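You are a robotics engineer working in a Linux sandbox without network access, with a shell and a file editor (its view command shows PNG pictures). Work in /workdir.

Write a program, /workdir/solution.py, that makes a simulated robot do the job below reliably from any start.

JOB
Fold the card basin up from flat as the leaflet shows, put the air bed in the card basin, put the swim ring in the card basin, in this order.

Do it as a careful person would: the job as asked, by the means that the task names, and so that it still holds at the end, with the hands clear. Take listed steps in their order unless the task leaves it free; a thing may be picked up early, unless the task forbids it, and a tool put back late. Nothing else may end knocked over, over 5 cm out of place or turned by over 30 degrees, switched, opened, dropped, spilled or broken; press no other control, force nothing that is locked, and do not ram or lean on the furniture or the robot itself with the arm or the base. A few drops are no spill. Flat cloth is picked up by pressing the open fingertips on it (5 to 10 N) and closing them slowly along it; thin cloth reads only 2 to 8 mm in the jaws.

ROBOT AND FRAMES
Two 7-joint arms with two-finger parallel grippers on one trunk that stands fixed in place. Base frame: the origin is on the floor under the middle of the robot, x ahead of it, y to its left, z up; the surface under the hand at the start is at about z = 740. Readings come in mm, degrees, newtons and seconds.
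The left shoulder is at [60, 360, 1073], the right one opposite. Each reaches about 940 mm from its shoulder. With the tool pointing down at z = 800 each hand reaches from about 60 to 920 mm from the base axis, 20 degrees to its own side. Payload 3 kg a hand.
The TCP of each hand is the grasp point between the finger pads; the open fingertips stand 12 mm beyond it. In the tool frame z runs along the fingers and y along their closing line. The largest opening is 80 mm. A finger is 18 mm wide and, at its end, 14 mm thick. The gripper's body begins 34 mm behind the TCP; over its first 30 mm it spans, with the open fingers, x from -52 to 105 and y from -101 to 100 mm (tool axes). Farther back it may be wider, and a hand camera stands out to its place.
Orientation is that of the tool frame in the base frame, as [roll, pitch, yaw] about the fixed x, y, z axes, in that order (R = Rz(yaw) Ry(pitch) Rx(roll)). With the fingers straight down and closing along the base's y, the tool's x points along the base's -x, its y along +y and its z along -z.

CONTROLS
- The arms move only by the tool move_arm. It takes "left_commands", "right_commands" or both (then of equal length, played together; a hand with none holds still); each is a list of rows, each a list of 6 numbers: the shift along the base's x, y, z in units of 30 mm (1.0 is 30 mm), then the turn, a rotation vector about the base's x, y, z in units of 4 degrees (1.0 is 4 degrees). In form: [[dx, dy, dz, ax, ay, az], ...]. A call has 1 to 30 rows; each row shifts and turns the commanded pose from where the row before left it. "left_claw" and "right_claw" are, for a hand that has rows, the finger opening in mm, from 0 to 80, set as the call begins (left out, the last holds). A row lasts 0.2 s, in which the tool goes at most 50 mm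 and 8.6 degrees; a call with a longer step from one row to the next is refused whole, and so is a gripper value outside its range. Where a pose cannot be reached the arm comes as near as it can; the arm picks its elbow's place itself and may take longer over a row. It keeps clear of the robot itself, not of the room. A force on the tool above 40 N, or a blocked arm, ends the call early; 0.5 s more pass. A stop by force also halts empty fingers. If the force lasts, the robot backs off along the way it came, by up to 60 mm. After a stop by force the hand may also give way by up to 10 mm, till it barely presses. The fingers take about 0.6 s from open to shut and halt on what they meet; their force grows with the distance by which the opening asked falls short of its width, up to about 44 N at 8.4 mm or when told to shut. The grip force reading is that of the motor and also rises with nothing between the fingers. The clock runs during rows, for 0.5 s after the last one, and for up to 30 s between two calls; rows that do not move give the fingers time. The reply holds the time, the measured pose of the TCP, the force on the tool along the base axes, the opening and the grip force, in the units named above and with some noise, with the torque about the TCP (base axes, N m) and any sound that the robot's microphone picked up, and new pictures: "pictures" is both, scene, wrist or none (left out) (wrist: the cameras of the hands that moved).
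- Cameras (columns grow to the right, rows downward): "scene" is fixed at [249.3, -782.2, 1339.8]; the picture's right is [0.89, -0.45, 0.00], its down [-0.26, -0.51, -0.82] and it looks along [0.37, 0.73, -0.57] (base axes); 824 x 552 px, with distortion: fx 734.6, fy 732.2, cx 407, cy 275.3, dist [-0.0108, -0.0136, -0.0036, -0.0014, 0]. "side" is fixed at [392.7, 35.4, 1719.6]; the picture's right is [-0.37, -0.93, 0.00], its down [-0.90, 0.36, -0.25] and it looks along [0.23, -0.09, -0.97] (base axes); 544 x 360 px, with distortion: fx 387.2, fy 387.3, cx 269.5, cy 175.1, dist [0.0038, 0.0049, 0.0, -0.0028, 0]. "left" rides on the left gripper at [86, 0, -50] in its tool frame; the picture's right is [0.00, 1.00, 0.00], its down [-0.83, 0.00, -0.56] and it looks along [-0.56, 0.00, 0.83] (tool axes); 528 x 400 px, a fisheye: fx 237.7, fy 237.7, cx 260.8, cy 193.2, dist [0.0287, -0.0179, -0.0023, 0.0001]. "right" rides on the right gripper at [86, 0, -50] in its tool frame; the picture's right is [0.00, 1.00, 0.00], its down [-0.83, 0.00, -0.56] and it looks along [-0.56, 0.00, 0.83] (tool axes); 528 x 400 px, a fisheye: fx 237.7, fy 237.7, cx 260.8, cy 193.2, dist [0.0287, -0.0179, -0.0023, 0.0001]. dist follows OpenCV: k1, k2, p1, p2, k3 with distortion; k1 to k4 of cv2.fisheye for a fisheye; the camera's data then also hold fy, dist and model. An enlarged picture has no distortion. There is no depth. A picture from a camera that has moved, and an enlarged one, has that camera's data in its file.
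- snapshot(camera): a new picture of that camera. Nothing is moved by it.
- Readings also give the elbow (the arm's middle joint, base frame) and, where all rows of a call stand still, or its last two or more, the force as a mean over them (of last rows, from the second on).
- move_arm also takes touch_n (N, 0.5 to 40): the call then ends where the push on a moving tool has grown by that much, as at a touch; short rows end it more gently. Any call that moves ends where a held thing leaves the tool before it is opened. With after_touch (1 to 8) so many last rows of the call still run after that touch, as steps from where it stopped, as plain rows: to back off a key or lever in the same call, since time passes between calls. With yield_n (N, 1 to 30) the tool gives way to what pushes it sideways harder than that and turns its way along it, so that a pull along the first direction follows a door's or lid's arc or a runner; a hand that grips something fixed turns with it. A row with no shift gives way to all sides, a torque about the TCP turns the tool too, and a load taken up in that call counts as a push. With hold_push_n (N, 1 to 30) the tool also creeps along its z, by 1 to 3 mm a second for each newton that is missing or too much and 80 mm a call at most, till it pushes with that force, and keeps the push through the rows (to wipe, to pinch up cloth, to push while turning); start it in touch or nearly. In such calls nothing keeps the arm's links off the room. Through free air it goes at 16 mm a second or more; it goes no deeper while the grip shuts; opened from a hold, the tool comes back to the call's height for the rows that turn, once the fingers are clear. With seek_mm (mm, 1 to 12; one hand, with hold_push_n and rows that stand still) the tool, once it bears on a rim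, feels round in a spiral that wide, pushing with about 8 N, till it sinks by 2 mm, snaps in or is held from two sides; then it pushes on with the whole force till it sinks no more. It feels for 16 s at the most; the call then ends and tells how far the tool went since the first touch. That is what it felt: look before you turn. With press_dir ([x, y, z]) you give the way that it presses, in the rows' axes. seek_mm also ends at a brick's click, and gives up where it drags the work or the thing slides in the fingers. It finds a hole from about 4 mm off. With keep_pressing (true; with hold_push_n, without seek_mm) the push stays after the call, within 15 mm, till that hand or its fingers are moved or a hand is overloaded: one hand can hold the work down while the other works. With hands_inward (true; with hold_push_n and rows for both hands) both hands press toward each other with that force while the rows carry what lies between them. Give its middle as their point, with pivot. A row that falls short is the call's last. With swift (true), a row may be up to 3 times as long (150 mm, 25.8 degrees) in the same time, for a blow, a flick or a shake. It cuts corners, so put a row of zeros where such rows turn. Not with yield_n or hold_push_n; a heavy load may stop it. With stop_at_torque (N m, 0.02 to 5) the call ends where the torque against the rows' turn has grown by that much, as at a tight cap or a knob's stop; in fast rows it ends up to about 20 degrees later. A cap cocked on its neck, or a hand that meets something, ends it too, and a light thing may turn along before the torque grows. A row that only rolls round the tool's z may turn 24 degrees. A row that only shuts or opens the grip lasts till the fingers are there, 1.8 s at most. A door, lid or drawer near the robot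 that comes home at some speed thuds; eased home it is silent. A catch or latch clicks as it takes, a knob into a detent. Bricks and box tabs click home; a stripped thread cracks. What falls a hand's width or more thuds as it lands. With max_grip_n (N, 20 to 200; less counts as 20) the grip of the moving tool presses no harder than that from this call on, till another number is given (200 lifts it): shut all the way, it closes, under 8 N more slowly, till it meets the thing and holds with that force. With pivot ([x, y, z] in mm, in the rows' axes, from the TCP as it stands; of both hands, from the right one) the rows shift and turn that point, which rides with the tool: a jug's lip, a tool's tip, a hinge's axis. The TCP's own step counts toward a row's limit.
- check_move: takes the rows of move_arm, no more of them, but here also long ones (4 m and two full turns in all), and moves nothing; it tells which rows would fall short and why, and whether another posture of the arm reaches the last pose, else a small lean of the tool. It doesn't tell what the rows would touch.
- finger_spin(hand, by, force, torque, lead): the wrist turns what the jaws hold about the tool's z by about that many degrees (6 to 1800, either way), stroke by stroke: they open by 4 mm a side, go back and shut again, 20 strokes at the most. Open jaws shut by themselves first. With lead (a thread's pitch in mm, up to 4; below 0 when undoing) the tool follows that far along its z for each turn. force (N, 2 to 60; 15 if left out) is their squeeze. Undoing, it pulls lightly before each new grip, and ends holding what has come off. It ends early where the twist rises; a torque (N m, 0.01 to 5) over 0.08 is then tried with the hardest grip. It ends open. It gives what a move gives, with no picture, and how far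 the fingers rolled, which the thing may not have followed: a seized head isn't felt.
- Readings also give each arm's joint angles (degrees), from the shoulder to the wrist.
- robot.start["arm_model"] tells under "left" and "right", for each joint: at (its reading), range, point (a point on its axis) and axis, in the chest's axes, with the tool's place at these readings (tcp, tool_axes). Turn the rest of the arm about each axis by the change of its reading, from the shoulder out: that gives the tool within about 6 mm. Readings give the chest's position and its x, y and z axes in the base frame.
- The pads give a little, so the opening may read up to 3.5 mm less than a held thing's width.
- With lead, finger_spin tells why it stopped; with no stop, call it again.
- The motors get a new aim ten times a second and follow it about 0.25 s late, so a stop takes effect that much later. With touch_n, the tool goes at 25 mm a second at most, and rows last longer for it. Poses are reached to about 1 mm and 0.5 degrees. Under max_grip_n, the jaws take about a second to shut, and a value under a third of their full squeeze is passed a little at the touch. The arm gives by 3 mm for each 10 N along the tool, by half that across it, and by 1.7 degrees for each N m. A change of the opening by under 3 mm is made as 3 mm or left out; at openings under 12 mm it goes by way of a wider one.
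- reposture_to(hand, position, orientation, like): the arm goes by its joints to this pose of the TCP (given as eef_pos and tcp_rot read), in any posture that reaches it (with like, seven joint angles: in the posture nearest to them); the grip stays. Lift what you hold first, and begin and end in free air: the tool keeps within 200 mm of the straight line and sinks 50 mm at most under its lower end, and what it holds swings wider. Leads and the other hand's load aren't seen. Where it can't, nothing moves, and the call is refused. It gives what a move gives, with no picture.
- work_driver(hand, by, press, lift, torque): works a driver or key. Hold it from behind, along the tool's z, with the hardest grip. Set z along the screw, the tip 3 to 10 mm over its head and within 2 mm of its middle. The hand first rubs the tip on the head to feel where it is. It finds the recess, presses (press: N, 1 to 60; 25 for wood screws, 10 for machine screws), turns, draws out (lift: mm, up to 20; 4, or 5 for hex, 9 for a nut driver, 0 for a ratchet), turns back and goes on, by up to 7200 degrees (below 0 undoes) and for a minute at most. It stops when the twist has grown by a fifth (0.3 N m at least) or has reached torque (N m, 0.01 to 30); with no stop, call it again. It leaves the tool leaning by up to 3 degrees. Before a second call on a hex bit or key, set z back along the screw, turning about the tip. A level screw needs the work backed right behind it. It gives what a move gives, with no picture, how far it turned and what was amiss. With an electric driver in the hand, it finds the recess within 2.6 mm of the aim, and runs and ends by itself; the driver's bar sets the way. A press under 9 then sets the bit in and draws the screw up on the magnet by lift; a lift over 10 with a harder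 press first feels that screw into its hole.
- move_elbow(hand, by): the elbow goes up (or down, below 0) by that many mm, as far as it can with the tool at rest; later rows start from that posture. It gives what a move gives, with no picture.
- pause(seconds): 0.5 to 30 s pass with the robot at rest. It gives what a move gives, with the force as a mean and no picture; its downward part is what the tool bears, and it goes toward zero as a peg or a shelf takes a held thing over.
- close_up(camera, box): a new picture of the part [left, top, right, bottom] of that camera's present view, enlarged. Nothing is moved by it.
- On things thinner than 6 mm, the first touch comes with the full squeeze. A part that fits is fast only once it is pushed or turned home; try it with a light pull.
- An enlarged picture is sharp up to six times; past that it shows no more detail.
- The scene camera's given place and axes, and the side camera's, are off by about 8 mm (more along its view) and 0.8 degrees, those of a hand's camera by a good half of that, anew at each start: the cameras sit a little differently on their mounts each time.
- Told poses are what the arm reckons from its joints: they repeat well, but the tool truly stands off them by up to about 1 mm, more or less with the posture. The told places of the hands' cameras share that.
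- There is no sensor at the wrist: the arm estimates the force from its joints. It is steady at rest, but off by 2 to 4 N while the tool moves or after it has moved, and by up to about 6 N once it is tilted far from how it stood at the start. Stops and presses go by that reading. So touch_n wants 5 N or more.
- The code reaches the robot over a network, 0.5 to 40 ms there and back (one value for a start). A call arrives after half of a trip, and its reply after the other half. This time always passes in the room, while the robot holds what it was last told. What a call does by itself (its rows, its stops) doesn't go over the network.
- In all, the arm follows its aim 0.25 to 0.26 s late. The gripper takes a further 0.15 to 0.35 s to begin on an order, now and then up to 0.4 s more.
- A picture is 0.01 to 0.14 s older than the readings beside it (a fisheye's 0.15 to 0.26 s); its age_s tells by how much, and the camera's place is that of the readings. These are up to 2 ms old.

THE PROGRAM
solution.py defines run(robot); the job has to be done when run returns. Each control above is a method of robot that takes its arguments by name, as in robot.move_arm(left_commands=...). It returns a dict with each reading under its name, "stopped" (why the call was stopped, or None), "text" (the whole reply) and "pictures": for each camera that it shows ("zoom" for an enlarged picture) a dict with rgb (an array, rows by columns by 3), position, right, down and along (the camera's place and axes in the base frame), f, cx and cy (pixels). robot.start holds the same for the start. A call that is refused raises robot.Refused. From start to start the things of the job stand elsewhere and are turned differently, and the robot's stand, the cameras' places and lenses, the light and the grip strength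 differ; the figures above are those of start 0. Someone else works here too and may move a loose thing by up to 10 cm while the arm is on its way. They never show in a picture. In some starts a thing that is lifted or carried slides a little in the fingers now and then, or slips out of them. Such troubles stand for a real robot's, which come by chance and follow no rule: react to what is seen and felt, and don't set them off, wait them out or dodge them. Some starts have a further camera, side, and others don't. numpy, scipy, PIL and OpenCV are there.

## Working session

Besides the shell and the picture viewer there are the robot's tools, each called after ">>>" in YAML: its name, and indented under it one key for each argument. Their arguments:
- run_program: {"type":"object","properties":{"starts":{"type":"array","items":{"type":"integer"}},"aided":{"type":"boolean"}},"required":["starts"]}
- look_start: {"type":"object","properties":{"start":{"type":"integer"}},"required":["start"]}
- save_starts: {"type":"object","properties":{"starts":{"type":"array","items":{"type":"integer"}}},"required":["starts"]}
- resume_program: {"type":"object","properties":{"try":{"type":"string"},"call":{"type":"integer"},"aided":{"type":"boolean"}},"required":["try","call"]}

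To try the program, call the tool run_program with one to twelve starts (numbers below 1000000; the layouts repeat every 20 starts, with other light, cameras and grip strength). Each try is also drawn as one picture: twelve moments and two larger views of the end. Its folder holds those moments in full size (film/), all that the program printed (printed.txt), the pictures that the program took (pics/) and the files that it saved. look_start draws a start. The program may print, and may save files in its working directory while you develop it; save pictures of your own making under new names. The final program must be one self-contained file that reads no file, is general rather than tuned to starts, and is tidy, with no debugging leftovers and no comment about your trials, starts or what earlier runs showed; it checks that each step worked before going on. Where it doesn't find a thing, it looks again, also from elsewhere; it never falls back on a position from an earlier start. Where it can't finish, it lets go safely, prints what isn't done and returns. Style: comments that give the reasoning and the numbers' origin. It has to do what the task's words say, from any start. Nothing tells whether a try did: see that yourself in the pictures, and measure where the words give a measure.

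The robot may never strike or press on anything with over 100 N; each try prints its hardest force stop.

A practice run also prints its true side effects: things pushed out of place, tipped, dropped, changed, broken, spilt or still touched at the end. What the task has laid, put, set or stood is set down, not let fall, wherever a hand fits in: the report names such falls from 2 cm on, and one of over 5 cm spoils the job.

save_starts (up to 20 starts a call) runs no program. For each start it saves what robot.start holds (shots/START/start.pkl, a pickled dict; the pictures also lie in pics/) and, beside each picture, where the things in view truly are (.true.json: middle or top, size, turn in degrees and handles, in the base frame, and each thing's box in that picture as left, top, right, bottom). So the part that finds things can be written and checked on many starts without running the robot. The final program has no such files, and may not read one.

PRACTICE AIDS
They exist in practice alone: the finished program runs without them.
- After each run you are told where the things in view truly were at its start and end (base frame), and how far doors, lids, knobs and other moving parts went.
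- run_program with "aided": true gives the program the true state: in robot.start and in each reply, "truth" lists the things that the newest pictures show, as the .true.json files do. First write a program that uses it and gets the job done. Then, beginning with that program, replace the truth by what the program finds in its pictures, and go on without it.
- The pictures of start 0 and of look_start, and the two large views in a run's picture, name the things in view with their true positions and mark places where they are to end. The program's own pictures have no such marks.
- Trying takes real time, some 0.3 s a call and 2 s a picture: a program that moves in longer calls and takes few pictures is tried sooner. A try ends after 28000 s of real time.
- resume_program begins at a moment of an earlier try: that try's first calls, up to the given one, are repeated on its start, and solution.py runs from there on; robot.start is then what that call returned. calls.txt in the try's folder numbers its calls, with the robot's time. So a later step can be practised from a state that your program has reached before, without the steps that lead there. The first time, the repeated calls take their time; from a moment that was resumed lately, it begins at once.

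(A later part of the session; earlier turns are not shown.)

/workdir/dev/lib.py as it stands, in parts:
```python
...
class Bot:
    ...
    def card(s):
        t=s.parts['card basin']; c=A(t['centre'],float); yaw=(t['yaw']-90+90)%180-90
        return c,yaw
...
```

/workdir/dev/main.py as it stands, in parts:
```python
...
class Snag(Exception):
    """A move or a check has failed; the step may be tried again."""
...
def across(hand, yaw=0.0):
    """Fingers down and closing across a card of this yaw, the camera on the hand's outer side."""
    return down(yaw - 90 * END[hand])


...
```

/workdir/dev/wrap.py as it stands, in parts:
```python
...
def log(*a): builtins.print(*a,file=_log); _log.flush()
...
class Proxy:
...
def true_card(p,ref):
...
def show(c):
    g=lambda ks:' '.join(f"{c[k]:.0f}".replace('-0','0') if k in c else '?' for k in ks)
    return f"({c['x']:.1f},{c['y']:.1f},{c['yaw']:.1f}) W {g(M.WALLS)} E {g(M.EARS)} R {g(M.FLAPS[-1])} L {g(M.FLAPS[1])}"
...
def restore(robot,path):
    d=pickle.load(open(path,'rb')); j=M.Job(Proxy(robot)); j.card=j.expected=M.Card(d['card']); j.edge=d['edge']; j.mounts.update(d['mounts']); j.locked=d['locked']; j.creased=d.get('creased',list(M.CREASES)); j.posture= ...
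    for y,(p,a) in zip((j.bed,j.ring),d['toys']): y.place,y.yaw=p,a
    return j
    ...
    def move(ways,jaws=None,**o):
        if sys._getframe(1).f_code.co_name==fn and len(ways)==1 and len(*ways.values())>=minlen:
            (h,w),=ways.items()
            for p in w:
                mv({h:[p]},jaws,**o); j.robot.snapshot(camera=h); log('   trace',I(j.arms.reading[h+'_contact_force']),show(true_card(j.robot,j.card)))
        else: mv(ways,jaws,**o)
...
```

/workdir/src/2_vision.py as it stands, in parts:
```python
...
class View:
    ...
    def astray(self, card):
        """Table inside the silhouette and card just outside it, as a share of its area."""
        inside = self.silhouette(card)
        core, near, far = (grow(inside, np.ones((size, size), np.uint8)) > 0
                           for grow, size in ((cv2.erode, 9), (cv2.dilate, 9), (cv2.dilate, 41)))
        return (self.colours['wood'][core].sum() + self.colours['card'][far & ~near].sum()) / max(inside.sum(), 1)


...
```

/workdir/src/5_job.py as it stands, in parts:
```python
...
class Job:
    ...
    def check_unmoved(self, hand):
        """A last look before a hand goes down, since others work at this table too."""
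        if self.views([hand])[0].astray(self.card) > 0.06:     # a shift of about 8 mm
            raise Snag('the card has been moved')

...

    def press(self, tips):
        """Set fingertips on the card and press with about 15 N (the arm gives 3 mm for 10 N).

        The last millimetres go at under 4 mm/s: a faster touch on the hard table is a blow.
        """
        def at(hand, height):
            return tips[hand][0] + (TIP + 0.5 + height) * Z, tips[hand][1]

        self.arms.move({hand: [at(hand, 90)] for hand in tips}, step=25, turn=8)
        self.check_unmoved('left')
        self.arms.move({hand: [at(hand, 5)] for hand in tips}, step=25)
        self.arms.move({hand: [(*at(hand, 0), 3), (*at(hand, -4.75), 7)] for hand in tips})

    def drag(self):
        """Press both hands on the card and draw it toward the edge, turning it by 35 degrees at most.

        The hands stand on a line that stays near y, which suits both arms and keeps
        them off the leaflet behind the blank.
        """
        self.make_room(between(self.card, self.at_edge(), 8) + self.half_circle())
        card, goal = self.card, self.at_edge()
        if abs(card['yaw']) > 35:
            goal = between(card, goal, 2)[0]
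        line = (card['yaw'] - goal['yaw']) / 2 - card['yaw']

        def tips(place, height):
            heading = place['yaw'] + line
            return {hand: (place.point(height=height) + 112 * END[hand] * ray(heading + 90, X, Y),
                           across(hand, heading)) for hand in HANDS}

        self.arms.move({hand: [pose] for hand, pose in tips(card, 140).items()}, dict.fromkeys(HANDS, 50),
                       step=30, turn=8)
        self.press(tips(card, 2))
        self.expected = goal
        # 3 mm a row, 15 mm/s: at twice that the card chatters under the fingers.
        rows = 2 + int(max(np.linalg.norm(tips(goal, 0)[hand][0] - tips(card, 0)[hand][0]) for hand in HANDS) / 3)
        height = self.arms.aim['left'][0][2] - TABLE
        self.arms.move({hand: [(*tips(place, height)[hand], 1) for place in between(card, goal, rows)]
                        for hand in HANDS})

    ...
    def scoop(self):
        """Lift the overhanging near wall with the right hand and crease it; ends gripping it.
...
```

```bash
cd /workdir; sed -n 331,621p src/5_job.py; cat dev/wrap.py; cat lg
```

```text
        self.shut_on_wall(hand)
        self.arms.move({hand: [(*wall.grip(angle, radius), 3)]})
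        return wall

    def shut_on_wall(self, hand):
        self.arms.grip(hand, 0, max_grip_n=200)
        if not 0.8 < self.arms.width(hand) < 4:
            raise Snag('the long wall is not in the jaws')

    # ------------------------------------------------------------ long walls

    def scoop(self):
        """Lift the overhanging near wall with the right hand and crease it; ends gripping it.

        Closed jaws can't come level at the table's edge, so the hand leans 60 degrees
        and lifts the wall on one pad, which follows the edge so that it never slides up.
        """
        card, opening = self.card, 80
        wall = LongWall(card, -1, -55, 'right')
        self.expect({crease: card[crease] for crease in WALLS})

        def lifting(angle):
            return wall.pad(wall.outside(angle), np.interp(angle, [40, 68], [60, 68]), opening,
                            np.interp(angle, [0, 15, 30, 60], [22, 20.3, 19.5, 18.5]))

        touching, rotation = lifting(0)
        under = touching - 5 * Z
        wide = under - 1.5 * wall.face(60)
        above = wide + 34 * wall.along(60)
        self.arms.move({'right': [(above + 90 * Z, rotation), (above + 10 * Z, rotation)]},
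                       {'right': opening, 'left': 76}, step=25, turn=8)
        self.press({'left': (card.point(0, 55, 2), across('left', card['yaw']))})
        self.arms.move({'right': [(above, rotation), (wide, rotation, 4), (under, rotation, 1), (touching, rotation, 2)]
                        + [(*lifting(angle), 1) for angle in np.linspace(0, 68, 27)[1:]]})
        # Close in steps, moving in as the jaws narrow, so that the pad keeps its place on the wall.
        # They shut only once the hand is at rest, or they would jerk the card under the other one.
        position, rotation = wall.grip(68, 39.5)
        for opening in (60, 40, 24, 12):
            self.arms.move({'right': [(position + (opening / 2 - 1) * wall.face(68), rotation, 2)]},
                           {'right': opening}, max_grip_n=200)
        self.arms.move({'right': [(position, rotation, 2)]})
        self.shut_on_wall('right')
        self.expect({('wall', -1): 58.0})
        self.park('left')
        # The crease springs back by about half: 122 degrees, all the hand can lean, leave 60.
        self.arms.move({'right': [(*wall.grip(angle, 39.5), 1) for angle in [*range(74, 123, 6), *range(114, 77, -6)]]})

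    def park(self, hand):
        """Wait wide of the circle that the other hand sweeps when it turns the card."""
        self.arms.move({hand: [self.arms.raised(hand, TABLE + 75),
                               (np.array([450, 520 * END[hand], 1000.0]), across(hand))]}, step=30)

    def swing_round(self, hand):
        """With the raised wall in this hand, turn the card clockwise till that wall is the far one."""
        start = self.expected.changed({'yaw': wrapped(self.card['yaw'] + 90) - 90})
        goal = self.at_edge().changed({'yaw': -180.0})

        def holding(card, lift, angle):
            return LongWall(card, -1, -55, 'right', lift).grip(angle, 39.5)

        # Lifted on the held side, the flaps pass over the table's edge when they come back in.
        # The hand stays nearly upright: leaning with the wall it would not reach round.
        way = [holding(start, 0, 76), (*holding(start, 30, 78), 5)]
        way += [(*holding(card, 30, 78), 1) for card in between(start, goal, 2 + int(abs(start['yaw'] + 180) / 6))]
        way += [(*holding(goal, 8, 76), 3), (*holding(goal, 1, 74), 3)]
        self.expected = between(start, goal, 1)[0]
        self.arms.move({hand: way}, carrying=True)
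        self.let_go(hand)

    def turn_first_wall_away(self):
        hand = 'right'
        if max(self.card[wall] for wall in WALLS) < LIFTED:
            self.bring_to_edge()
            self.scoop()
        else:
            # The wall is up, but the card was lost on its way round: take it from the side it faces.
            if self.card['wall', 1] > self.card['wall', -1]:
                self.card = self.expected = self.card.half_turned()
            if not -45 < self.card['yaw'] < 90:
                hand = 'left'
            self.park(OTHER[hand])
            self.arms.take_posture(hand, ELBOW_UP)
            self.take_wall(hand, -1, 76, -55, 39.5, heading='right')
        self.swing_round(hand)

    def first_wall_is_far(self):
        if abs(self.card['yaw']) > 90:
            self.card = self.card.half_turned()
        return self.card['wall', 1] >= LIFTED and abs(self.card['yaw']) < 30

    def bring_to_edge(self):
        self.achieve("draw the blank to the table's edge", lambda: self.lies(self.at_edge(), 5, 15, 2), self.drag, 8)
        self.expected = self.card

    def lift_second_wall(self):
        self.bring_to_edge()
        self.scoop()
        self.slide_to_work(39.5)

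    def slide_to_work(self, radius=None):
        """Slide the card by its near wall; without the grip's `radius`, take that wall first."""
        if radius is None:
            radius = 34.0
            self.take_wall('right', -1, max(78, min(self.card['wall', -1], 88)), -55)
        angle, goal = max(78, min(self.card['wall', -1], 88)), self.at_work()
        self.expected = self.expected.changed({key: goal[key] for key in PLACE})
        self.arms.move({'right': [LongWall(goal, -1, -55, 'right', lift=1).grip(angle, radius)]}, step=8, turn=3)
        self.let_go('right')

    def settle(self):
        """See that the card is where the hands can work on it, with no toy in the way."""
        self.make_room(between(self.card, self.at_work(), 4))
        self.achieve('slide the card into place', lambda: self.lies(self.at_work(), 12, 25, 6), self.slide_to_work)
        self.expected = self.card

    def stand_wall(self, side):
        """Sweep a wall in to 150 degrees, the crease's limit, so that it springs back to upright.

        The other hand holds the card by the opposite wall.
        """
        self.settle()
        hand = 'left' if side > 0 else 'right'
        self.take_wall(OTHER[hand], -side, 84 if self.card['wall', -side] >= UPRIGHT else 78, -62 * END[hand])
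        wall, opening = LongWall(self.card, side, 58 * END[hand], hand), 30

        def pushing(angle):
            return wall.pad(wall.outside(angle, 38), 90, opening, 0)

        position, rotation = wall.pad(wall.outside(min(55, self.card['wall', side] - 6)), 90, opening, 9, gap=2)
        self.arms.move({hand: [(position + 40 * Z, rotation), (position, rotation)]}, {hand: opening})
        self.expect({('wall', side): 85.0})
        self.arms.move({hand: [(*pushing(90), 6)] + [(*pushing(angle), 1) for angle in np.linspace(90, 150, 15)[1:]]})
        self.arms.call('pause', seconds=10)     # a crease that is held takes more set
        self.arms.move({hand: [(*pushing(angle), 1) for angle in np.linspace(150, 90, 8)[1:]]
                        + [(*wall.grip(85, 45), 3), wall.grip(85, 80)]})
        self.let_go(OTHER[hand])

    # ------------------------------------------------------------ ears and end walls

    def fold_ear(self, side, end):
        """Push an ear in with a finger's back while the other hand holds its wall."""
        self.settle()
        card, hand, opening = self.card, 'left' if end > 0 else 'right', 30
        # With the wall at 80 degrees the ear's tip rides clear of the floor.
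        wall = self.take_wall(OTHER[hand], side, 80, -62 * end)

        def pushing(angle):
            return ear_pose(card, side, end, 80, angle, opening)

        def above(position, rotation):
            return np.array([*position[:2], TABLE + 75]), down(lean_and_yaw(hand, rotation)[1])

        position, rotation = pushing(0)
        beside = position + 12 * side * card.u, rotation
        self.arms.move({hand: [above(*beside), beside]}, {hand: opening}, turn=8)
        self.expect({('ear', side, end): 86.0, ('wall', side): 86.0})
        # Going on 45 mm along the floor folds it far past square; it springs back to nearly square.
        position, rotation = pushing(90)
        clear = position + 15 * end * card.v, rotation
        self.arms.move({hand: [(*pushing(0), 3)] + [(*pushing(angle), 1) for angle in np.arange(7.5, 91, 7.5)]
                        + [(position - 45 * end * card.v, rotation, 8)]})
        self.arms.call('pause', seconds=8)
        self.arms.move({hand: [(*clear, 8), above(*clear)]})
        # A wall stays where it is let go, and only an upright one keeps its ears under the wall top.
        self.arms.move({OTHER[hand]: [(*wall.grip(89), 3)]})
        self.let_go(OTHER[hand])

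    def come_to_end(self, end):
        """Bring one hand over this end, closing along v, while the other takes the near wall."""
        self.settle()
        hand = 'left' if end > 0 else 'right'
        self.arms.move({hand: [(np.array([480, 220 * end, TABLE + 160]), down(0))]}, step=35, turn=8)
        self.arms.take_posture(hand, ELBOW_WIDE)
        return hand, self.take_wall(OTHER[hand], -1, 84, -74 * end)

    def end_is_up(self, end):
        outer, top, inner = (self.card[crease] for crease in FLAPS[end])
        return outer >= 30 and top + inner >= 28

    def raise_end(self, end):
        """Lift an end flap on one pad, stand its outer wall against the ears and crease it over them."""
        hand, wall = self.come_to_end(end)
        card, holder, flap = self.card, OTHER[hand], EndFlap(self.card, end, opening=36)
        pivot = card.point(0, -end * HALF_V)

        def tilted(tilt, angle=84):
            (position, rotation), turn = wall.grip(angle), turned(card.u, end * tilt)
            return pivot + turn @ (position - pivot), turn @ rotation

        def under_tip(tilt, outer, inner, lean, depth=16, gap=1, rows=3):
            return flap.outer_pad(flap.tip(tilt, outer, inner) - depth * ray(90 - lean) + gap * ray(-lean), lean, rows)

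        # Tilting the card by 10 degrees lifts the flap's tip 50 mm: room for a finger under it.
        self.arms.move({holder: [(*tilted(tilt), 1) for tilt in np.linspace(0, 10, 7)[1:]]})
        self.arms.move({hand: [under_tip(10, 0, 0, 35, -40, 5)[:2], under_tip(10, 0, 0, 35, 16, 5),
                               under_tip(10, 0, 0, 35, rows=2)]}, {hand: flap.opening}, turn=8)
        # The pad keeps the tip up while the card is laid down again; all three creases give a little.
        stages = [(7, 7, 13, 35), (4, 15, 30, 33), (0, 30, 48, 28)]
        self.arms.move({holder: [(*tilted(stage[0]), 3) for stage in stages] + [(*tilted(0, 88), 4)],
                        hand: [under_tip(*stage) for stage in stages] + [under_tip(0, 45, 62, 25, rows=4)]})
        self.expect(dict(zip(FLAPS[end], (50.0, 50.0, 0.0))))
        # The outer wall stops at the ears, and the pad creases the inner wall over it to level.
        self.arms.move({hand: [flap.outer_pad((28, 76), 20, 4), flap.outer_pad((8, 82), 15),
                               flap.outer_pad(flap.over(100, 34), 15)]
                        + [flap.outer_pad(flap.over(angle, 34), lean, 2)
                           for angle, lean in ((115, 15), (130, 15), (145, 15), (160, 15), (170, 10), (178, 10))]})
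        self.arms.call('pause', seconds=5)
        self.arms.move({hand: [flap.outer_pad(point, 15) for point in ((-30, 70), (0, 90), (30, 110))]})
        self.let_go(holder)

    def roll_end(self, end):
        """Roll the inner wall over the ears with one finger, while the other backs the outer wall."""
        self.achieve('raise an end wall', lambda: self.end_is_up(end), lambda: self.raise_end(end))
        hand, wall = self.come_to_end(end)
        card, flap = self.card, EndFlap(self.card, end, opening=40)
        outer, top, inner = (card[crease] for crease in FLAPS[end])
        behind = flap.over(outer + top + inner, 26, outer) + (12, 0)
        self.arms.move({OTHER[hand]: [(*wall.grip(88), 2)],
                        hand: [flap.inner_back((behind[0] + 12, 110), 15)[:2], flap.inner_back(behind, 15, 4)]},
                       {hand: flap.opening}, turn=8)
        # Leaning outward, the outer finger gets behind its wall before the inner wall is level;
        # past level the push on the inner wall would throw the outer one back.
        self.arms.move({hand: [flap.inner_back(flap.over(120, 28, 65), 15, 6), flap.inner_back(flap.over(145, 30), 15, 6)]
                        + [flap.inner_back(flap.over(angle, 37), 15) for angle in (155, 165)]
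                        + [flap.inner_pad(point, lean) for point, lean in
                           (((-27, 49), 15), ((-27, 40), 10), ((-25, 30), 5), ((-23.5, 20), 0), ((-22.5, 10), 0))]})
        clicks = self.arms.clicks
        for opening in (28, 16):
            self.arms.grip(hand, opening, max_grip_n=200)
        self.expect(dict.fromkeys(FLAPS[end] + WALLS + [('ear', -1, end), ('ear', 1, end)], 89.5))
        self.seat_tabs(hand, flap, clicks)
        self.locked.add(end)
        self.let_go(*HANDS)

    def seat_tabs(self, hand, flap, clicks):
        """Hold the double wall loosely at its own 7 mm, and press on its top with the palm.

        Wider, the tabs stand on the floor beside their slots; squeezed, the pads keep
        them from dropping in. Each of the two clicks as it goes home.
        """
        def pressing(depth):
            # The finished wall's top is 49 mm high, and its middle 2.5 mm inside the crease.
            return flap.pose((-2.5, 2 + OUTER - PALM - TIP - depth), 0, 0)

        for opening in (7.5, 7.0, 6.6, 7.5):
            self.arms.grip(hand, opening, 4)
            self.arms.grip(OTHER[hand], 30, 3)      # lets the card centre itself in the jaws
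            self.arms.move({hand: [(*pressing(-4), 2), (*pressing(4.5), 9)]})
            if self.arms.clicks >= clicks + 2:
                return
            self.arms.move({hand: [(*pressing(-7), 3)]}, {hand: 14})
        raise Snag('the tabs have not clicked home')

    # ------------------------------------------------------------ the whole job

    def fold_basin(self):
        """The leaflet's order: long walls, ears, end walls."""
        self.survey()
        self.achieve('lift the first long wall', self.first_wall_is_far, self.turn_first_wall_away)
        self.achieve('lift the second long wall', lambda: self.card['wall', -1] >= LIFTED, self.lift_second_wall)
        self.posture = ELBOW_OUT
        self.look(self.card)
        for side in (1, -1):
            self.achieve('stand a long wall up', lambda: self.card['wall', side] >= UPRIGHT,
                         lambda: self.stand_wall(side))
        for end in (1, -1):
            for side in (-1, 1):
                self.achieve('fold an ear in', lambda: self.card['ear', side, end] >= 55,
                             lambda: self.fold_ear(side, end))
        for end in (1, -1):
            self.achieve('raise an end wall', lambda: self.end_is_up(end), lambda: self.raise_end(end))
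        for end in (1, -1):
            self.achieve('close an end wall', lambda: end in self.locked, lambda: self.roll_end(end))

    def fill_basin(self, toy):
        self.achieve(f'put the {toy.name} in', lambda: self.in_basin(toy), lambda: self.put_in(toy))


def run(robot):
    job = Job(robot)
    to_do = [('fold the card basin', job.fold_basin),
             ('put the air bed in it', lambda: job.fill_basin(job.bed)),
             ('put the swim ring in it', lambda: job.fill_basin(job.ring))]
    try:
        while to_do:
            to_do[0][1]()
            to_do.pop(0)
        print('Done: the basin is folded, with the air bed and the swim ring in it.')
    except (Snag, Unfinished) as trouble:
        job.let_go_of_all()
        print(f'Stopped: {trouble}. Not done:', ', '.join(what for what, _ in to_do))
"""dev only: logs calls and estimates against truth"""
import sys,pickle,builtins,traceback,time
import numpy as np, kin
import main as M
A=np.array
_log=open('log.txt','w')
def log(*a): builtins.print(*a,file=_log); _log.flush()
M.print=lambda *a: (log('!!',*a),builtins.print(*a))
def I(v): return '('+','.join(f'{x:.0f}'.replace('-0','0') for x in v)+')'
SKIP={'call','move','grip','take_posture','go','views','<listcomp>','<lambda>','achieve','run'}
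class Proxy:
    def __init__(s,r): s.r=r; s.start=r.start; s.Refused=r.Refused; s.truth={}; s.n=0; s.note(r.start); s.last=r.start
    def note(s,r):
        for t in r.get('truth') or []:
            if 'top' not in t: s.truth[t['name']]=dict(t,t=r.get('t'))
    def __getattr__(s,name):
        def go(**k):
            who=[f'{f.name}:{f.lineno}' for f in traceback.extract_stack() if f.filename.endswith('main.py') and f.name not in SKIP]
            s.n+=1
            try: r=getattr(s.r,name)(**k)
            except s.Refused as e: log(f'#{s.n}',who[-1:],name,'REFUSED',str(e)[:150]); raise
            s.note(r); s.last=r
            if name in('move_arm','reposture_to','pause'):
                extra=[l for l in r['text'].split('\n') if not l.startswith(('left_','right_','t:','chest','left joints','right joints','stops so far'))]
                hs=[h for h in M.HANDS if r[h+'_eef_pos'][2]<860 or any(any(abs(x)>1e-6 for x in row) for row in k.get(h+'_commands',[])) or k.get('hand')==h]
                if name!='pause' or extra: log(f"#{s.n} [{r['t']:.0f}] {who[-1] if who else ''}",*[f"{h[0]}:{I(r[h+'_eef_pos'])} F{I(r[h+'_contact_force'])} w{r[h+'_gripper_width']:.1f} s{kin.swivel(h,r[h+'_joint angles']):.0f}{I(r[h+'_joint angles'][3:7])}" for h in hs],('>> '+'|'.join(extra)[:200]) if extra else '')
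            return r
        return go
def true_card(p,ref):
    T=p.truth
    if 'card basin' not in T: return None
    t=T['card basin']; yaw=t['yaw']-90; yaw=ref['yaw']+M.wrapped(yaw-ref['yaw'],180)
    c=M.Card(x=t['centre'][0],y=t['centre'][1],yaw=yaw)
    flip=1 if abs(M.wrapped(t['yaw']+90-yaw))<90 else -1
    for n,q in T.items():
        if 'now' not in q or not n.startswith('card basin') or q['t']!=t['t']: continue
        e=flip*(1 if 'left' in n else -1); sd=flip*(1 if 'back' in n else -1)
        k=('ear',sd,e) if 'ear' in n else ('flap',e,0) if 'outer' in n else ('flap',e,1) if 'top' in n else ('flap',e,2) if 'inner' in n else ('wall',sd)
        c[k]=q['now']
    return c
def show(c):
    g=lambda ks:' '.join(f"{c[k]:.0f}".replace('-0','0') if k in c else '?' for k in ks)
    return f"({c['x']:.1f},{c['y']:.1f},{c['yaw']:.1f}) W {g(M.WALLS)} E {g(M.EARS)} R {g(M.FLAPS[-1])} L {g(M.FLAPS[1])}"
def report(j,what):
    p=j.robot; t=true_card(p,j.card); o=''
    for toy in(j.bed,j.ring):
        q=p.truth.get(toy.name)
        if toy.place is not None: o+=f" {toy.name[-4:]}{I(toy.place[:2])}"+(f"e{I(toy.place[:2]-A(q['centre'][:2]))}" if q else '')
    log(f'== #{p.n} {what} est',show(j.card),o)
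    if t: log('        true',show(t))
    pickle.dump(dict(card=dict(j.card),edge=j.edge,mounts=j.mounts,locked=j.locked,creased=j.creased,posture=j.posture,toys=[(y.place,y.yaw) for y in(j.bed,j.ring)],true=t and dict(t)),open(f'state_{p.n:03d}.pkl','wb'))
def hook(name):
    f=getattr(M.Job,name)
    def g(j,*a,**k):
        t0=time.process_time(); r=f(j,*a,**k); report(j,name)
        if name=='survey': log('   edge',j.edge,{h:np.round(m,2).tolist() for h,m in j.mounts.items()})
        return r
    setattr(M.Job,name,g)
hook('survey'); hook('look')
_mis=M.View.astray
def misfit(v,c):
    r=_mis(v,c)
    if sys._getframe(1).f_code.co_name=='check_unmoved': log('#   unmoved',v.hand,round(float(r),3))
    return r
M.View.astray=misfit
def restore(robot,path):
    d=pickle.load(open(path,'rb')); j=M.Job(Proxy(robot)); j.card=j.expected=M.Card(d['card']); j.edge=d['edge']; j.mounts.update(d['mounts']); j.locked=d['locked']; j.creased=d.get('creased',list(M.CREASES)); j.posture=d['posture']
    for y,(p,a) in zip((j.bed,j.ring),d['toys']): y.place,y.yaw=p,a
    return j
def run(robot):
    try: M.run(Proxy(robot))
    except Exception: log(traceback.format_exc()); raise

def trace(j,fn,minlen=5):
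    """play long ways of `fn` waypoint by waypoint and log the truth"""
    mv=j.arms.move
    def move(ways,jaws=None,**o):
        if sys._getframe(1).f_code.co_name==fn and len(ways)==1 and len(*ways.values())>=minlen:
            (h,w),=ways.items()
            for p in w:
                mv({h:[p]},jaws,**o); j.robot.snapshot(camera=h); log('   trace',I(j.arms.reading[h+'_contact_force']),show(true_card(j.robot,j.card)))
        else: mv(ways,jaws,**o)
    j.arms.move=move
#!/bin/bash
# lg RUNDIR-glob [all]: estimates, troubles and big forces
for d in runs/$1*/; do echo "### $d"; python3 - $d/log.txt "$2" <<'P'
import sys,re
for l in open(sys.argv[1]):
    l=l.rstrip(); F=[abs(int(x)) for m in re.findall(r'F\(([^)]*)\)',l) for x in m.split(',')]
    if sys.argv[2]=='all' or '>>' in l or l.startswith('!!') or (F and max(F)>22) or 'REFUSED' in l or (not l.startswith('#') and sys.argv[2]!='bad') or 'Error' in l:
        l=re.sub(r' E 0 0 0 0 R 0 0 0 L 0 0 0','',l); l=l.replace('; the commanded pose is now the measured one','')
        print(l[:230])
P
done
```

```bash
cd /workdir; ./lg 067_start1 all | sed -n '/^== #129/,$p' | head -70 | cut -c1-260; ls runs/067_start1 | head -40
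```

```text
== #129 look est (371.5,50.2,0.6) W 1 3 E 0 0 -2 -2 R 2 -4 0 L 3 -3 -4   bed(544,-417)e(-1,-1) ring(453,343)e(2,-1)
        true (371.0,50.0,1.0) W 0 0
#130 [177] scoop:974 r:(278,-6,785) F(0,-1,1) w79.8 s-30(151,-63,-1,43)
#131 [179] press:906 l:(370,105,845) F(0,0,1) w75.6 s26(152,-53,33,-13) r:(278,-6,785) F(-1,0,0) w79.8 s-30(151,-63,-2,43)
#   unmoved left (71, 0)
#134 [182] press:908 l:(371,105,760) F(-1,0,1) w75.6 s28(146,-73,28,1) r:(278,-6,785) F(-1,-1,1) w79.8 s-30(151,-63,-2,43)
#135 [184] press:909 l:(371,105,754) F(-2,1,13) w75.6 s28(145,-74,27,2) r:(278,-6,785) F(-1,-1,1) w79.8 s-30(151,-63,-2,43)
#136 [190] scoop:977 l:(372,105,755) F(1,0,4) w75.5 s28(145,-74,27,2) r:(310,-6,787) F(-1,-1,0) w79.9 s-27(148,-65,-1,39) >> stopped in row 28 (left hand): the force on the tool passed its limit at 41 N (the readings are from afte
!! lift the first long wall: stopped in row 28 (left hand): the force on the tool passed its limit at 41 N (the readings are from after the stop)
#137 [192] let_go:753 l:(371,105,799) F(-1,0,1) w75.6 s25(149,-62,28,-6) r:(310,-6,787) F(0,-2,0) w79.8 s-27(148,-65,-1,39)
#138 [193] let_go:753 l:(371,105,799) F(-1,0,1) w75.6 s25(149,-62,28,-6) r:(288,-5,826) F(0,1,1) w79.8 s-16(152,-64,10,35)
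#139 [194] stand_by:650 l:(371,105,869) F(0,0,-1) w75.6 s24(153,-46,35,-17) r:(288,-5,870) F(0,0,0) w79.8 s-3(154,-67,23,30)
#140 [196] stand_by:651 l:(450,250,900) F(-1,-1,1) w79.6 s34(152,-51,45,-38) r:(450,-150,900) F(-2,1,0) w79.8 s25(146,-40,40,-34)
#141 [197] stand_by:654 l:(450,250,900) F(0,-1,0) w79.6 s35(151,-52,46,-37)
#142 [198] stand_by:654 r:(449,-150,900) F(-1,1,1) w79.8 s32(145,-48,45,-28)
== #145 look est (387.3,58.9,7.2) W 20 3 E 0 0 -2 -2 R 2 -4 0 L 3 -3 -4   bed(544,-417)e(-1,-1) ring(453,343)e(2,-1)
        true (387.0,59.0,8.0) W 19 0 E 0 0 0 1 R 0 0 0 L 1 0 0
#146 [202] drag:928 l:(380,170,880) F(-1,1,-1) w56.4 s29(158,-51,39,-20) r:(394,-53,880) F(0,0,1) w51.7 s30(143,-48,42,-17)
#147 [203] press:906 l:(380,171,844) F(-2,-2,1) w49.4 s24(157,-54,31,-18) r:(394,-53,844) F(-1,1,0) w51.7 s30(142,-54,38,-14)
#   unmoved left (140, 0)
#150 [206] press:908 l:(380,170,760) F(0,-2,0) w49.4 s25(150,-76,25,-1) r:(394,-54,759) F(0,0,0) w51.7 s32(137,-70,33,-3)
#151 [208] press:909 l:(380,171,754) F(-1,2,13) w49.3 s26(150,-78,25,0) r:(395,-53,755) F(-2,-3,14) w51.7 s32(137,-70,33,-3)
#152 [211] drag:935 l:(378,163,754) F(4,6,18) w49.1 s26(149,-78,25,-6) r:(366,-61,755) F(6,0,13) w51.4 s29(141,-72,30,8)
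#153 [213] stand_by:650 l:(377,162,870) F(-2,0,1) w49.4 s24(158,-48,34,-28) r:(363,-63,870) F(-1,0,2) w51.7 s26(149,-47,36,-9)
#154 [214] stand_by:651 l:(450,259,900) F(-1,0,0) w80.0 s32(152,-49,44,-41) r:(450,-142,900) F(0,0,-1) w79.8 s31(144,-47,45,-28)
#155 [215] stand_by:654 l:(450,259,900) F(-2,1,1) w80.0 s35(152,-52,46,-39)
#156 [216] stand_by:654 r:(450,-141,900) F(-1,1,0) w79.8 s31(144,-47,45,-28)
== #159 look est (374.9,52.3,1.8) W 20 5 E 0 0 -2 -2 R 2 -4 0 L 3 -3 -4   bed(544,-417)e(-1,-1) ring(453,343)e(2,-1)
        true (375.0,52.0,2.0) W 19 0 E 0 0 0 1 R 0 0 0 L 0 0 0
#160 [220] scoop:974 r:(283,-6,785) F(0,-1,0) w79.8 s-32(151,-59,-4,39)
#161 [222] press:906 l:(373,107,844) F(-1,0,0) w76.0 s26(152,-53,33,-12) r:(282,-6,785) F(-1,-1,1) w79.8 s-32(151,-59,-4,39)
#   unmoved left (62, 2)
#164 [225] press:908 l:(372,107,760) F(-2,0,0) w76.0 s27(146,-73,28,2) r:(282,-6,785) F(-1,0,2) w79.8 s-32(151,-59,-4,39)
#165 [227] press:909 l:(373,107,754) F(-2,3,13) w76.0 s28(145,-74,27,3) r:(282,-6,785) F(-1,0,2) w79.8 s-32(151,-59,-4,39)
#166 [234] scoop:977 l:(373,107,754) F(-1,2,14) w76.0 s28(145,-74,27,3) r:(321,-5,790) F(-1,0,-1) w80.0 s-22(148,-62,-1,30)
#167 [235] scoop:977 l:(373,106,754) F(1,1,11) w75.8 s28(145,-74,27,3) r:(328,-4,793) F(-1,-1,-2) w80.0 s-16(147,-58,2,21)
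#168 [236] scoop:983 l:(374,106,754) F(0,1,12) w75.8 s28(145,-74,27,3) r:(319,-5,788) F(-3,0,2) w60.2 s-18(148,-59,0,25)
#169 [237] scoop:983 l:(374,106,754) F(0,0,12) w75.8 s28(145,-74,27,3) r:(310,-5,785) F(-2,-2,0) w40.4 s-19(148,-59,0,26)
#170 [238] scoop:983 l:(374,106,754) F(0,1,12) w75.9 s28(145,-74,27,3) r:(303,-5,782) F(-1,0,1) w24.6 s-19(149,-59,0,27)
#171 [240] scoop:983 l:(374,106,754) F(0,1,12) w75.9 s28(145,-74,27,3) r:(297,-6,780) F(-2,1,0) w11.9 s-20(149,-59,-1,28)
#172 [241] scoop:985 l:(374,106,754) F(0,1,12) w75.9 s28(145,-74,27,3) r:(292,-6,777) F(-1,0,0) w11.8 s-21(149,-59,-1,29)
#173 [242] shut_on_wall:950 l:(373,106,754) F(-2,2,13) w76.0 s28(145,-74,27,3) r:(292,-6,778) F(-4,-2,7) w1.8 s-21(149,-59,-1,29)
#174 [246] park:994 l:(450,520,1001) F(-2,0,0) w76.0 s53(143,-53,71,-72) r:(293,-5,778) F(-1,0,2) w1.8 s-21(149,-59,-1,29)
#175 [250] scoop:990 r:(300,-6,781) F(0,-1,3) w1.2 s-18(149,53,7,-68)
#176 [257] swing_round:1011 r:(386,143,810) F(-1,1,0) w1.2 s-52(101,59,72,67)
#177 [260] swing_round:1011 r:(449,104,780) F(-2,1,1) w1.2 s-54(99,70,76,99)
#178 [262] let_go:753 r:(461,104,823) F(-1,2,0) w30.2 s-54(98,67,79,100)
#179 [263] stand_by:650 r:(460,104,870) F(0,2,-1) w30.2 s-53(99,64,82,102)
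#180 [268] stand_by:651 l:(450,252,902) F(-1,0,0) w80.0 s33(152,-50,45,-39) r:(449,-149,900) F(-2,1,1) w79.6 s-16(147,28,36,-82)
#181 [269] stand_by:654 l:(450,253,900) F(0,-1,0) w80.0 s35(151,-53,46,-38)
#182 [271] stand_by:654 r:(450,-148,900) F(-1,1,1) w79.6 s32(144,-48,45,-28)
== #185 look est (369.7,51.6,179.9) W 57 1 E 0 0 -2 -2 R 2 -4 0 L 3 -3 -4   bed(544,-417)e(-1,-1) ring(453,343)e(2,-1)
        true (369.0,52.0,180.0) W 58 0 E 0 0 0 1 R 0 0 0 L 0 0 0
#186 [276] scoop:974 r:(276,-3,785) F(-1,0,1) w79.6 s-29(151,-59,0,40)
#187 [278] press:906 l:(370,107,845) F(-2,-1,0) w76.0 s26(152,-53,33,-13) r:(276,-3,785) F(-1,-1,1) w79.6 s-29(151,-59,0,40)
#   unmoved left (97, 3)
#190 [281] press:908 l:(370,106,760) F(-1,0,1) w76.0 s28(146,-74,28,1) r:(276,-3,785) F(-1,0,1) w79.6 s-29(151,-59,0,40)
#191 [283] press:909 l:(370,107,754) F(-2,3,14) w76.0 s29(145,-76,28,2) r:(276,-3,785) F(-1,0,2) w79.6 s-29(151,-59,0,40)
#192 [289] scoop:977 l:(371,106,755) F(1,-1,3) w75.9 s29(145,-75,28,2) r:(310,-2,788) F(-3,-1,0) w79.8 s-25(148,-60,0,34) >> stopped in row 29 (left hand): the force on the tool passed its limit at 50 N (the readings are from afte
!! lift the second long wall: stopped in row 29 (left hand): the force on the tool passed its limit at 50 N (the readings are from after the stop)
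#193 [291] let_go:753 l:(370,107,799) F(-1,-1,0) w76.0 s26(149,-63,29,-6) r:(310,-2,788) F(0,0,1) w79.6 s-25(148,-60,0,34)
#194 [293] let_go:753 l:(370,107,799) F(-1,-1,0) w76.0 s26(149,-64,29,-6) r:(289,-2,828) F(-1,0,2) w79.6 s-15(152,-61,10,31)
#195 [294] stand_by:650 l:(370,106,869) F(0,-1,0) w76.0 s25(153,-47,35,-17) r:(289,-2,870) F(-1,0,2) w79.6 s-3(153,-63,22,28)
#196 [296] stand_by:651 l:(450,251,899) F(-1,0,0) w80.0 s34(151,-52,46,-38) r:(450,-148,900) F(-2,0,0) w79.6 s20(147,-33,37,-38)
#197 [297] stand_by:654 l:(450,252,900) F(-1,-1,-1) w80.0 s35(151,-52,46,-38)
#198 [298] stand_by:654 r:(450,-149,900) F(-1,1,0) w79.6 s32(145,-48,45,-27)
== #201 look est (387.2,60.0,6.8) W 23 57 E -2 -2 0 0 R 3 -3 -4 L 2 -4 0   bed(544,-417)e(-1,-1) ring(453,343)e(2,-1)
        true (387.0,60.0,7.0) W 21 58 E 1 0 0 0 R 0 0 0 L 1 0 0
#202 [301] drag:928 l:(380,172,879) F(-1,-1,0) w50.0 s29(158,-52,39,-20) r:(393,-52,880) F(-1,2,-1) w49.6 s29(143,-48,41,-17)
#203 [302] press:906 l:(381,172,844) F(-1,0,0) w50.0 s24(157,-54,31,-18) r:(394,-52,844) F(-1,0,0) w49.6 s30(142,-53,38,-14)
calls.txt
film
film.png
log.txt
pics
printed.txt
solution.py
state_011.pkl
state_032.pkl
state_048.pkl
state_062.pkl
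state_078.pkl
state_101.pkl
state_115.pkl
state_129.pkl
state_145.pkl
state_159.pkl
state_185.pkl
state_201.pkl
state_215.pkl
state_231.pkl
state_245.pkl
state_259.pkl
state_284.pkl
state_291.pkl
state_309.pkl
state_327.pkl
state_337.pkl
state_347.pkl
state_357.pkl
state_367.pkl
state_377.pkl
```

```bash
cd /workdir; ./lg 067_start0 all | awk '/#9[0-9] |#10[0-9] |#11[0-9] /' | cut -c1-240; echo; ./lg 067_start0 all | awk '/#4[5-7][0-9] /' | cut -c1-240
```

```text
== #90 look est (519.5,50.5,-0.5) W 0 0   bed(639,-415)e(2,4) ring(561,347)e(0,-1)
#91 [129] scoop:974 r:(426,-4,785) F(-1,0,-1) w79.6 s28(134,-104,44,38)
#92 [131] press:906 l:(520,106,844) F(-1,2,0) w76.0 s37(128,-56,46,-24) r:(426,-4,785) F(-1,-1,-2) w79.6 s28(134,-104,44,38)
#95 [134] press:908 l:(520,105,759) F(1,1,0) w76.0 s38(124,-66,41,-18) r:(426,-4,785) F(-1,-1,-1) w79.6 s28(134,-104,44,38)
#96 [136] press:909 l:(520,106,754) F(-4,3,11) w76.0 s38(124,-67,40,-18) r:(426,-4,785) F(-1,-1,-2) w79.6 s28(134,-104,44,38)
#97 [143] scoop:977 l:(521,105,754) F(-1,1,8) w76.0 s38(124,-67,40,-18) r:(463,-3,791) F(-2,1,-4) w79.8 s29(129,-96,40,26)
#98 [144] scoop:977 l:(521,105,754) F(-1,1,9) w76.0 s38(124,-67,40,-18) r:(471,-4,793) F(-4,1,-1) w79.8 s30(128,-92,39,21)
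#99 [145] scoop:983 l:(521,105,754) F(0,0,9) w75.6 s38(124,-67,40,-18) r:(463,-4,789) F(-1,0,-2) w60.0 s30(129,-93,39,23)
#100 [146] scoop:983 l:(521,105,754) F(0,1,9) w75.6 s38(124,-67,40,-18) r:(453,-4,785) F(0,0,-1) w40.2 s30(130,-94,39,24)
#101 [148] scoop:983 l:(521,105,754) F(0,1,9) w75.6 s38(124,-67,40,-18) r:(445,-4,782) F(0,0,-3) w24.4 s30(130,-95,39,26)
#102 [149] scoop:983 l:(521,105,754) F(0,1,9) w75.6 s38(124,-67,40,-18) r:(440,-4,780) F(-1,-1,-2) w12.4 s30(131,-95,39,27)
#103 [150] scoop:985 l:(521,105,754) F(0,0,9) w75.6 s38(124,-67,40,-18) r:(436,-4,778) F(-1,1,-3) w12.4 s30(131,-96,39,28)
#104 [151] shut_on_wall:950 l:(520,106,754) F(0,2,3) w75.8 s38(124,-67,40,-18) r:(437,-3,780) F(-1,0,-1) w1.2 s29(131,-96,40,28) >> stopped in row 1 (left hand): the force on the tool passed its limit at 40 N (the readings are fro
#105 [151] let_go:753 l:(520,106,754) F(-1,0,1) w75.8 s38(124,-67,40,-18) r:(438,-3,780) F(0,1,-1) w1.2 s29(131,-97,40,28) >> stopped in row 1 (left hand): the force on the tool passed its limit at 40 N (the readings are from afte
#106 [153] let_go:753 l:(520,105,754) F(0,1,0) w76.0 s38(124,-67,40,-18) r:(419,-4,821) F(0,1,-1) w30.2 s25(136,-89,38,25)
#107 [155] stand_by:650 l:(520,105,870) F(-1,0,-1) w76.0 s36(129,-52,48,-27) r:(419,-4,870) F(0,2,-2) w30.2 s21(138,-78,36,18)
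#108 [156] stand_by:651 l:(500,251,900) F(0,1,0) w80.0 s33(143,-49,46,-42) r:(500,-150,900) F(0,1,0) w80.0 s31(137,-45,46,-34)
#109 [157] stand_by:654 l:(500,250,900) F(-2,0,2) w80.0 s35(142,-51,48,-41)
#110 [158] stand_by:654 r:(500,-150,900) F(1,0,-1) w80.0 s32(137,-47,46,-32)
== #113 look est (527.0,50.2,2.5) W 34 1   bed(639,-415)e(2,4) ring(561,347)e(0,-1)
#114 [161] drag:928 l:(525,162,880) F(-2,1,1) w49.8 s35(133,-51,47,-31) r:(530,-62,880) F(-1,0,0) w50.0 s36(122,-50,50,-26)
#115 [162] press:906 l:(525,162,845) F(-1,1,0) w49.8 s36(132,-56,45,-28) r:(530,-62,844) F(1,-1,-1) w50.0 s37(122,-54,47,-24)
#118 [164] press:908 l:(525,162,760) F(-1,0,1) w49.8 s37(128,-68,40,-21) r:(530,-62,760) F(0,2,0) w50.0 s38(118,-63,42,-19)
#119 [167] press:909 l:(525,162,754) F(-4,2,9) w49.8 s37(128,-69,39,-20) r:(529,-62,754) F(-1,-2,11) w50.0 s38(118,-64,42,-19)

#450 [719] shut_on_wall:950 r:(455,-59,775) F(0,-1,0) w1.8 s46(131,-78,46,-3)
#451 [720] take_wall:946 r:(453,-58,774) F(0,1,0) w1.8 s44(132,-82,45,1)
#452 [722] roll_end:1162 l:(521,189,804) F(-1,0,-1) w40.0 s74(134,-85,56,64) r:(455,-59,776) F(0,1,-1) w1.8 s46(130,-77,47,-4)
#453 [729] roll_end:1167 l:(522,114,772) F(-1,-1,1) w40.0 s68(124,-87,66,77) r:(455,-58,775) F(0,2,-2) w1.8 s46(130,-77,47,-4)
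#454 [730] roll_end:1167 l:(522,115,762) F(-1,-1,2) w40.0 s68(123,-88,65,77) r:(455,-58,775) F(0,2,-2) w1.8 s46(130,-77,47,-4)
#455 [731] roll_end:1173 l:(522,114,762) F(-2,-2,1) w28.4 s68(123,-88,65,77) r:(455,-58,775) F(1,2,-2) w1.8 s46(130,-77,47,-4)
#456 [732] roll_end:1173 l:(522,114,762) F(-2,-5,0) w17.6 s68(124,-88,65,77) r:(455,-57,776) F(1,5,-2) w1.8 s46(130,-77,47,-4)
#457 [734] seat_tabs:1190 l:(523,116,763) F(1,2,1) w8.0 s68(124,-88,65,77) r:(455,-59,775) F(0,0,-2) w1.8 s46(130,-77,47,-4)
#458 [736] seat_tabs:1191 l:(522,115,763) F(0,1,1) w7.8 s68(124,-88,65,78) r:(455,-59,775) F(0,1,-2) w29.8 s46(130,-77,47,-4)
#459 [739] seat_tabs:1192 l:(522,116,756) F(-2,4,13) w7.6 s67(123,-89,64,78) r:(455,-59,775) F(1,1,-2) w29.8 s46(130,-77,47,-4)
#460 [739] seat_tabs:1195 l:(522,116,756) F(0,1,0) w13.6 s68(123,-88,64,78) r:(455,-59,775) F(0,1,-2) w29.8 s46(130,-77,47,-4) >> stopped in row 1 (left hand): the force on the tool passed its limit at 40 N (the readings are from 
#461 [742] let_go:753 l:(522,115,800) F(0,0,1) w30.0 s67(125,-84,67,77) r:(455,-59,775) F(1,1,-1) w29.8 s46(130,-77,47,-4)
#462 [743] let_go:753 l:(522,115,800) F(0,-1,1) w30.0 s67(125,-84,67,77) r:(453,-59,820) F(0,1,-1) w29.8 s44(133,-70,48,-7)
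#463 [744] stand_by:650 l:(522,116,870) F(-2,0,-2) w30.0 s67(127,-77,72,75) r:(453,-59,870) F(1,1,-1) w29.8 s44(134,-64,52,-10)
#464 [747] stand_by:651 l:(504,216,900) F(-1,0,0) w79.6 s75(137,-78,79,-24) r:(504,-184,900) F(1,1,-1) w80.0 s46(137,-60,56,-28)
#465 [749] stand_by:654 l:(504,216,900) F(-1,0,-1) w79.6 s48(139,-61,58,-30)
#466 [750] stand_by:654 r:(504,-184,900) F(1,0,0) w80.0 s47(137,-60,57,-27)
== #469 look est (523.3,17.4,1.1) W 88 85 E 80 83 81 81 R 47 51 6 L 93 64 1   bed(639,-415)e(2,4) ring(561,347)e(0,-1)
#470 [755] come_to_end:1116 l:(479,220,900) F(0,1,0) w79.6 s29(145,-45,43,51)
#471 [756] come_to_end:1117 l:(480,220,900) F(-2,0,0) w79.6 s66(142,-74,72,66)
#472 [758] take_wall:942 r:(454,-58,870) F(0,0,0) w30.2 s45(134,-65,53,-10)
#475 [761] take_wall:944 r:(455,-58,775) F(1,1,0) w30.2 s46(130,-78,47,-4)
#476 [762] shut_on_wall:950 r:(455,-58,775) F(1,1,0) w1.8 s46(130,-78,47,-4)
#477 [763] take_wall:946 r:(453,-58,775) F(1,0,0) w1.8 s44(132,-82,45,1)
#478 [765] roll_end:1162 l:(521,138,802) F(-2,-1,0) w39.6 s73(131,-86,55,70) r:(455,-58,775) F(1,0,-1) w1.8 s46(130,-77,46,-4)
#479 [772] roll_end:1167 l:(522,115,772) F(0,1,0) w39.6 s67(124,-86,64,77) r:(455,-58,775) F(1,0,0) w1.8 s46(130,-77,46,-4)
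```

```bash
cd /workdir; python3 - <<'P'
import re
p='src/5_job.py'; s=open(p).read()
s=s.replace("""astray(self.card) > 0.06:     # a shift of about 8 mm""","""astray(self.card) > 0.03:     # a shift of about 10 mm""")
s=s.replace('''    def press(self, tips):
        """Set fingertips on the card and press with about 15 N (the arm gives 3 mm for 10 N).
''','''    def press(self, tips, force):
        """Set fingertips on the card and press with about this force (the arm gives 3 mm for 10 N).
''')
s=s.replace("""[(*at(hand, 0), 3), (*at(hand, -4.75), 7)] for hand in tips})""","""[(*at(hand, 0), 3), (*at(hand, -0.5 - 0.3 * force), force // 2)] for hand in tips})""")
s=s.replace("self.press(tips(card, 2))","self.press(tips(card, 2), 14)")
s=s.replace("across('left', card['yaw']))})\n        self.arms.move({'right': [(above, rotation)","across('left', card['yaw']))}, 22)\n        self.arms.move({'right': [(above, rotation)")
open(p,'w').write(s)
P
./mk dev
cat > solution.py <<'P'
import sys; sys.path.insert(0,'/workdir/dev')
import wrap, main as M
def run(robot):
    j=wrap.restore(robot,'/workdir/runs/067_start1/state_129.pkl')
    def T(w): j.robot.snapshot(camera='left'); wrap.log('   truth',w,wrap.show(wrap.true_card(j.robot,j.card)))
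    j.swing_round=lambda h:None
    j.park=lambda h:(T('gripped'),(_ for _ in ()).throw(M.Snag('end')))
    try: j.scoop()
    except M.Snag as e: wrap.log('!!',e)
    T('end')
P
```

```text
(no output)
```

>>> resume_program:
  try: "067_start1"
  call: 129
  aided: true

```text
start 1: the program ran to its end; ended at 200 s after 16 calls; force stops 2, the hardest at 40 N; side effects: card pool is still touched; card pool back is still touched; picture: runs/068_start1/film.png
truly, at the start (base frame, mm): card basin middle [516.0, -136.0, 741.0], turned 108.0 degrees; air bed middle [545.0, -416.0, 749.0], turned 168.0 degrees; card basin top [513.0, -137.0, 742.0], turned 108.0 degrees; swim ring middle [525.0, 131.0, 749.0], turned -93.0 degrees; card basin right inner wall middle [463.0, 31.0, 741.0], turned to 0.0 degrees (shut 90.0, open 0.0); card basin right wall top middle [471.0, 7.0, 741.0], turned to 0.0 degrees (shut 90.0, open 0.0); card basin right outer wall middle [479.0, -18.0, 741.0], turned to 0.0 degrees (shut 90.0, open 0.0); card basin right front ear middle [564.0, 14.0, 741.0], turned to 0.0 degrees (shut 90.0, open 0.0); card basin right back ear middle [391.0, -41.0, 741.0], turned to 0.0 degrees (shut 90.0, open 0.0); card basin left inner wall middle [570.0, -303.0, 741.0], turned to 0.0 degrees (shut 90.0, open 0.0); card basin left back ear middle [469.0, -286.0, 741.0], turned to 0.0 degrees (shut 90.0, open 0.0); card basin left wall top middle [562.0, -279.0, 741.0], turned to 0.0 degrees (shut 90.0, open 0.0); card basin left outer wall middle [554.0, -255.0, 741.0], turned to 0.0 degrees (shut 90.0, open 0.0); card basin front wall middle [604.0, -108.0, 741.0], turned to 0.0 degrees (shut 90.0, open 0.0); card basin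 back wall middle [429.0, -164.0, 741.0], turned to -0.0 degrees (shut 90.0, open 0.0); card basin left front ear middle [642.0, -231.0, 741.0], turned to 0.0 degrees (shut 90.0, open 0.0)
truly, at the end (base frame, mm): card basin middle [372.0, 50.0, 741.0], turned 91.0 degrees; air bed middle [545.0, -416.0, 749.0], turned 168.0 degrees; card basin top [368.0, 50.0, 742.0], turned 91.0 degrees; swim ring middle [451.0, 344.0, 749.0], turned -93.0 degrees; card basin back wall middle [294.0, 48.0, 763.0], turned to 67.6 degrees (shut 90.0, open 0.0); card basin right outer wall middle [369.0, 174.0, 741.0], turned to 0.0 degrees (shut 90.0, open 0.0); card basin left back ear middle [298.0, -81.0, 761.0], turned to 0.0 degrees (shut 90.0, open 0.0); card basin right wall top middle [369.0, 200.0, 741.0], turned to 0.3 degrees (shut 90.0, open 0.0); card basin front wall middle [464.0, 52.0, 741.0], turned to 0.0 degrees (shut 90.0, open 0.0); card basin right back ear middle [292.0, 177.0, 761.0], turned to 0.0 degrees (shut 90.0, open 0.0); card basin right front ear middle [460.0, 180.0, 741.0], turned to 0.0 degrees (shut 90.0, open 0.0); card basin left outer wall middle [374.0, -75.0, 741.0], turned to 0.0 degrees (shut 90.0, open 0.0); card basin right inner wall middle [368.0, 225.0, 741.0], turned to -0.0 degrees (shut 90.0, open 0.0); card basin left wall top middle [375.0, -101.0, 741.0], turned to 0.2 degrees (shut 90.0, open 0.0); card basin left inner wall middle [376.0, -126.0, 741.0], turned to -0.0 degrees (shut 90.0, open 0.0); card basin left front ear middle [465.0, -77.0, 741.0], turned to 0.0 degrees (shut 90.0, open 0.0)
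truly, parts that move: card basin right inner wall turns from 90 (shut) to 0 (open) degrees: 0 at the start, 0 to 0 on the way, -0 at the end; card basin right wall top turns from 90 (shut) to 0 (open) degrees: 0 at the start, 0 to 0.3 on the way, 0.3 at the end; card basin right outer wall turns from 90 (shut) to 0 (open) degrees: 0 at the start, 0 to 0 on the way, 0 at the end; card basin right front ear turns from 90 (shut) to 0 (open) degrees: 0 at the start, 0 to 0 on the way, 0 at the end; card basin right back ear turns from 90 (shut) to 0 (open) degrees: 0 at the start, 0 to 0 on the way, 0 at the end; card basin left inner wall turns from 90 (shut) to 0 (open) degrees: 0 at the start, 0 to 0 on the way, -0 at the end; card basin left back ear turns from 90 (shut) to 0 (open) degrees: 0 at the start, 0 to 0 on the way, 0 at the end; card basin left wall top turns from 90 (shut) to 0 (open) degrees: 0 at the start, 0 to 0.2 on the way, 0.2 at the end
```

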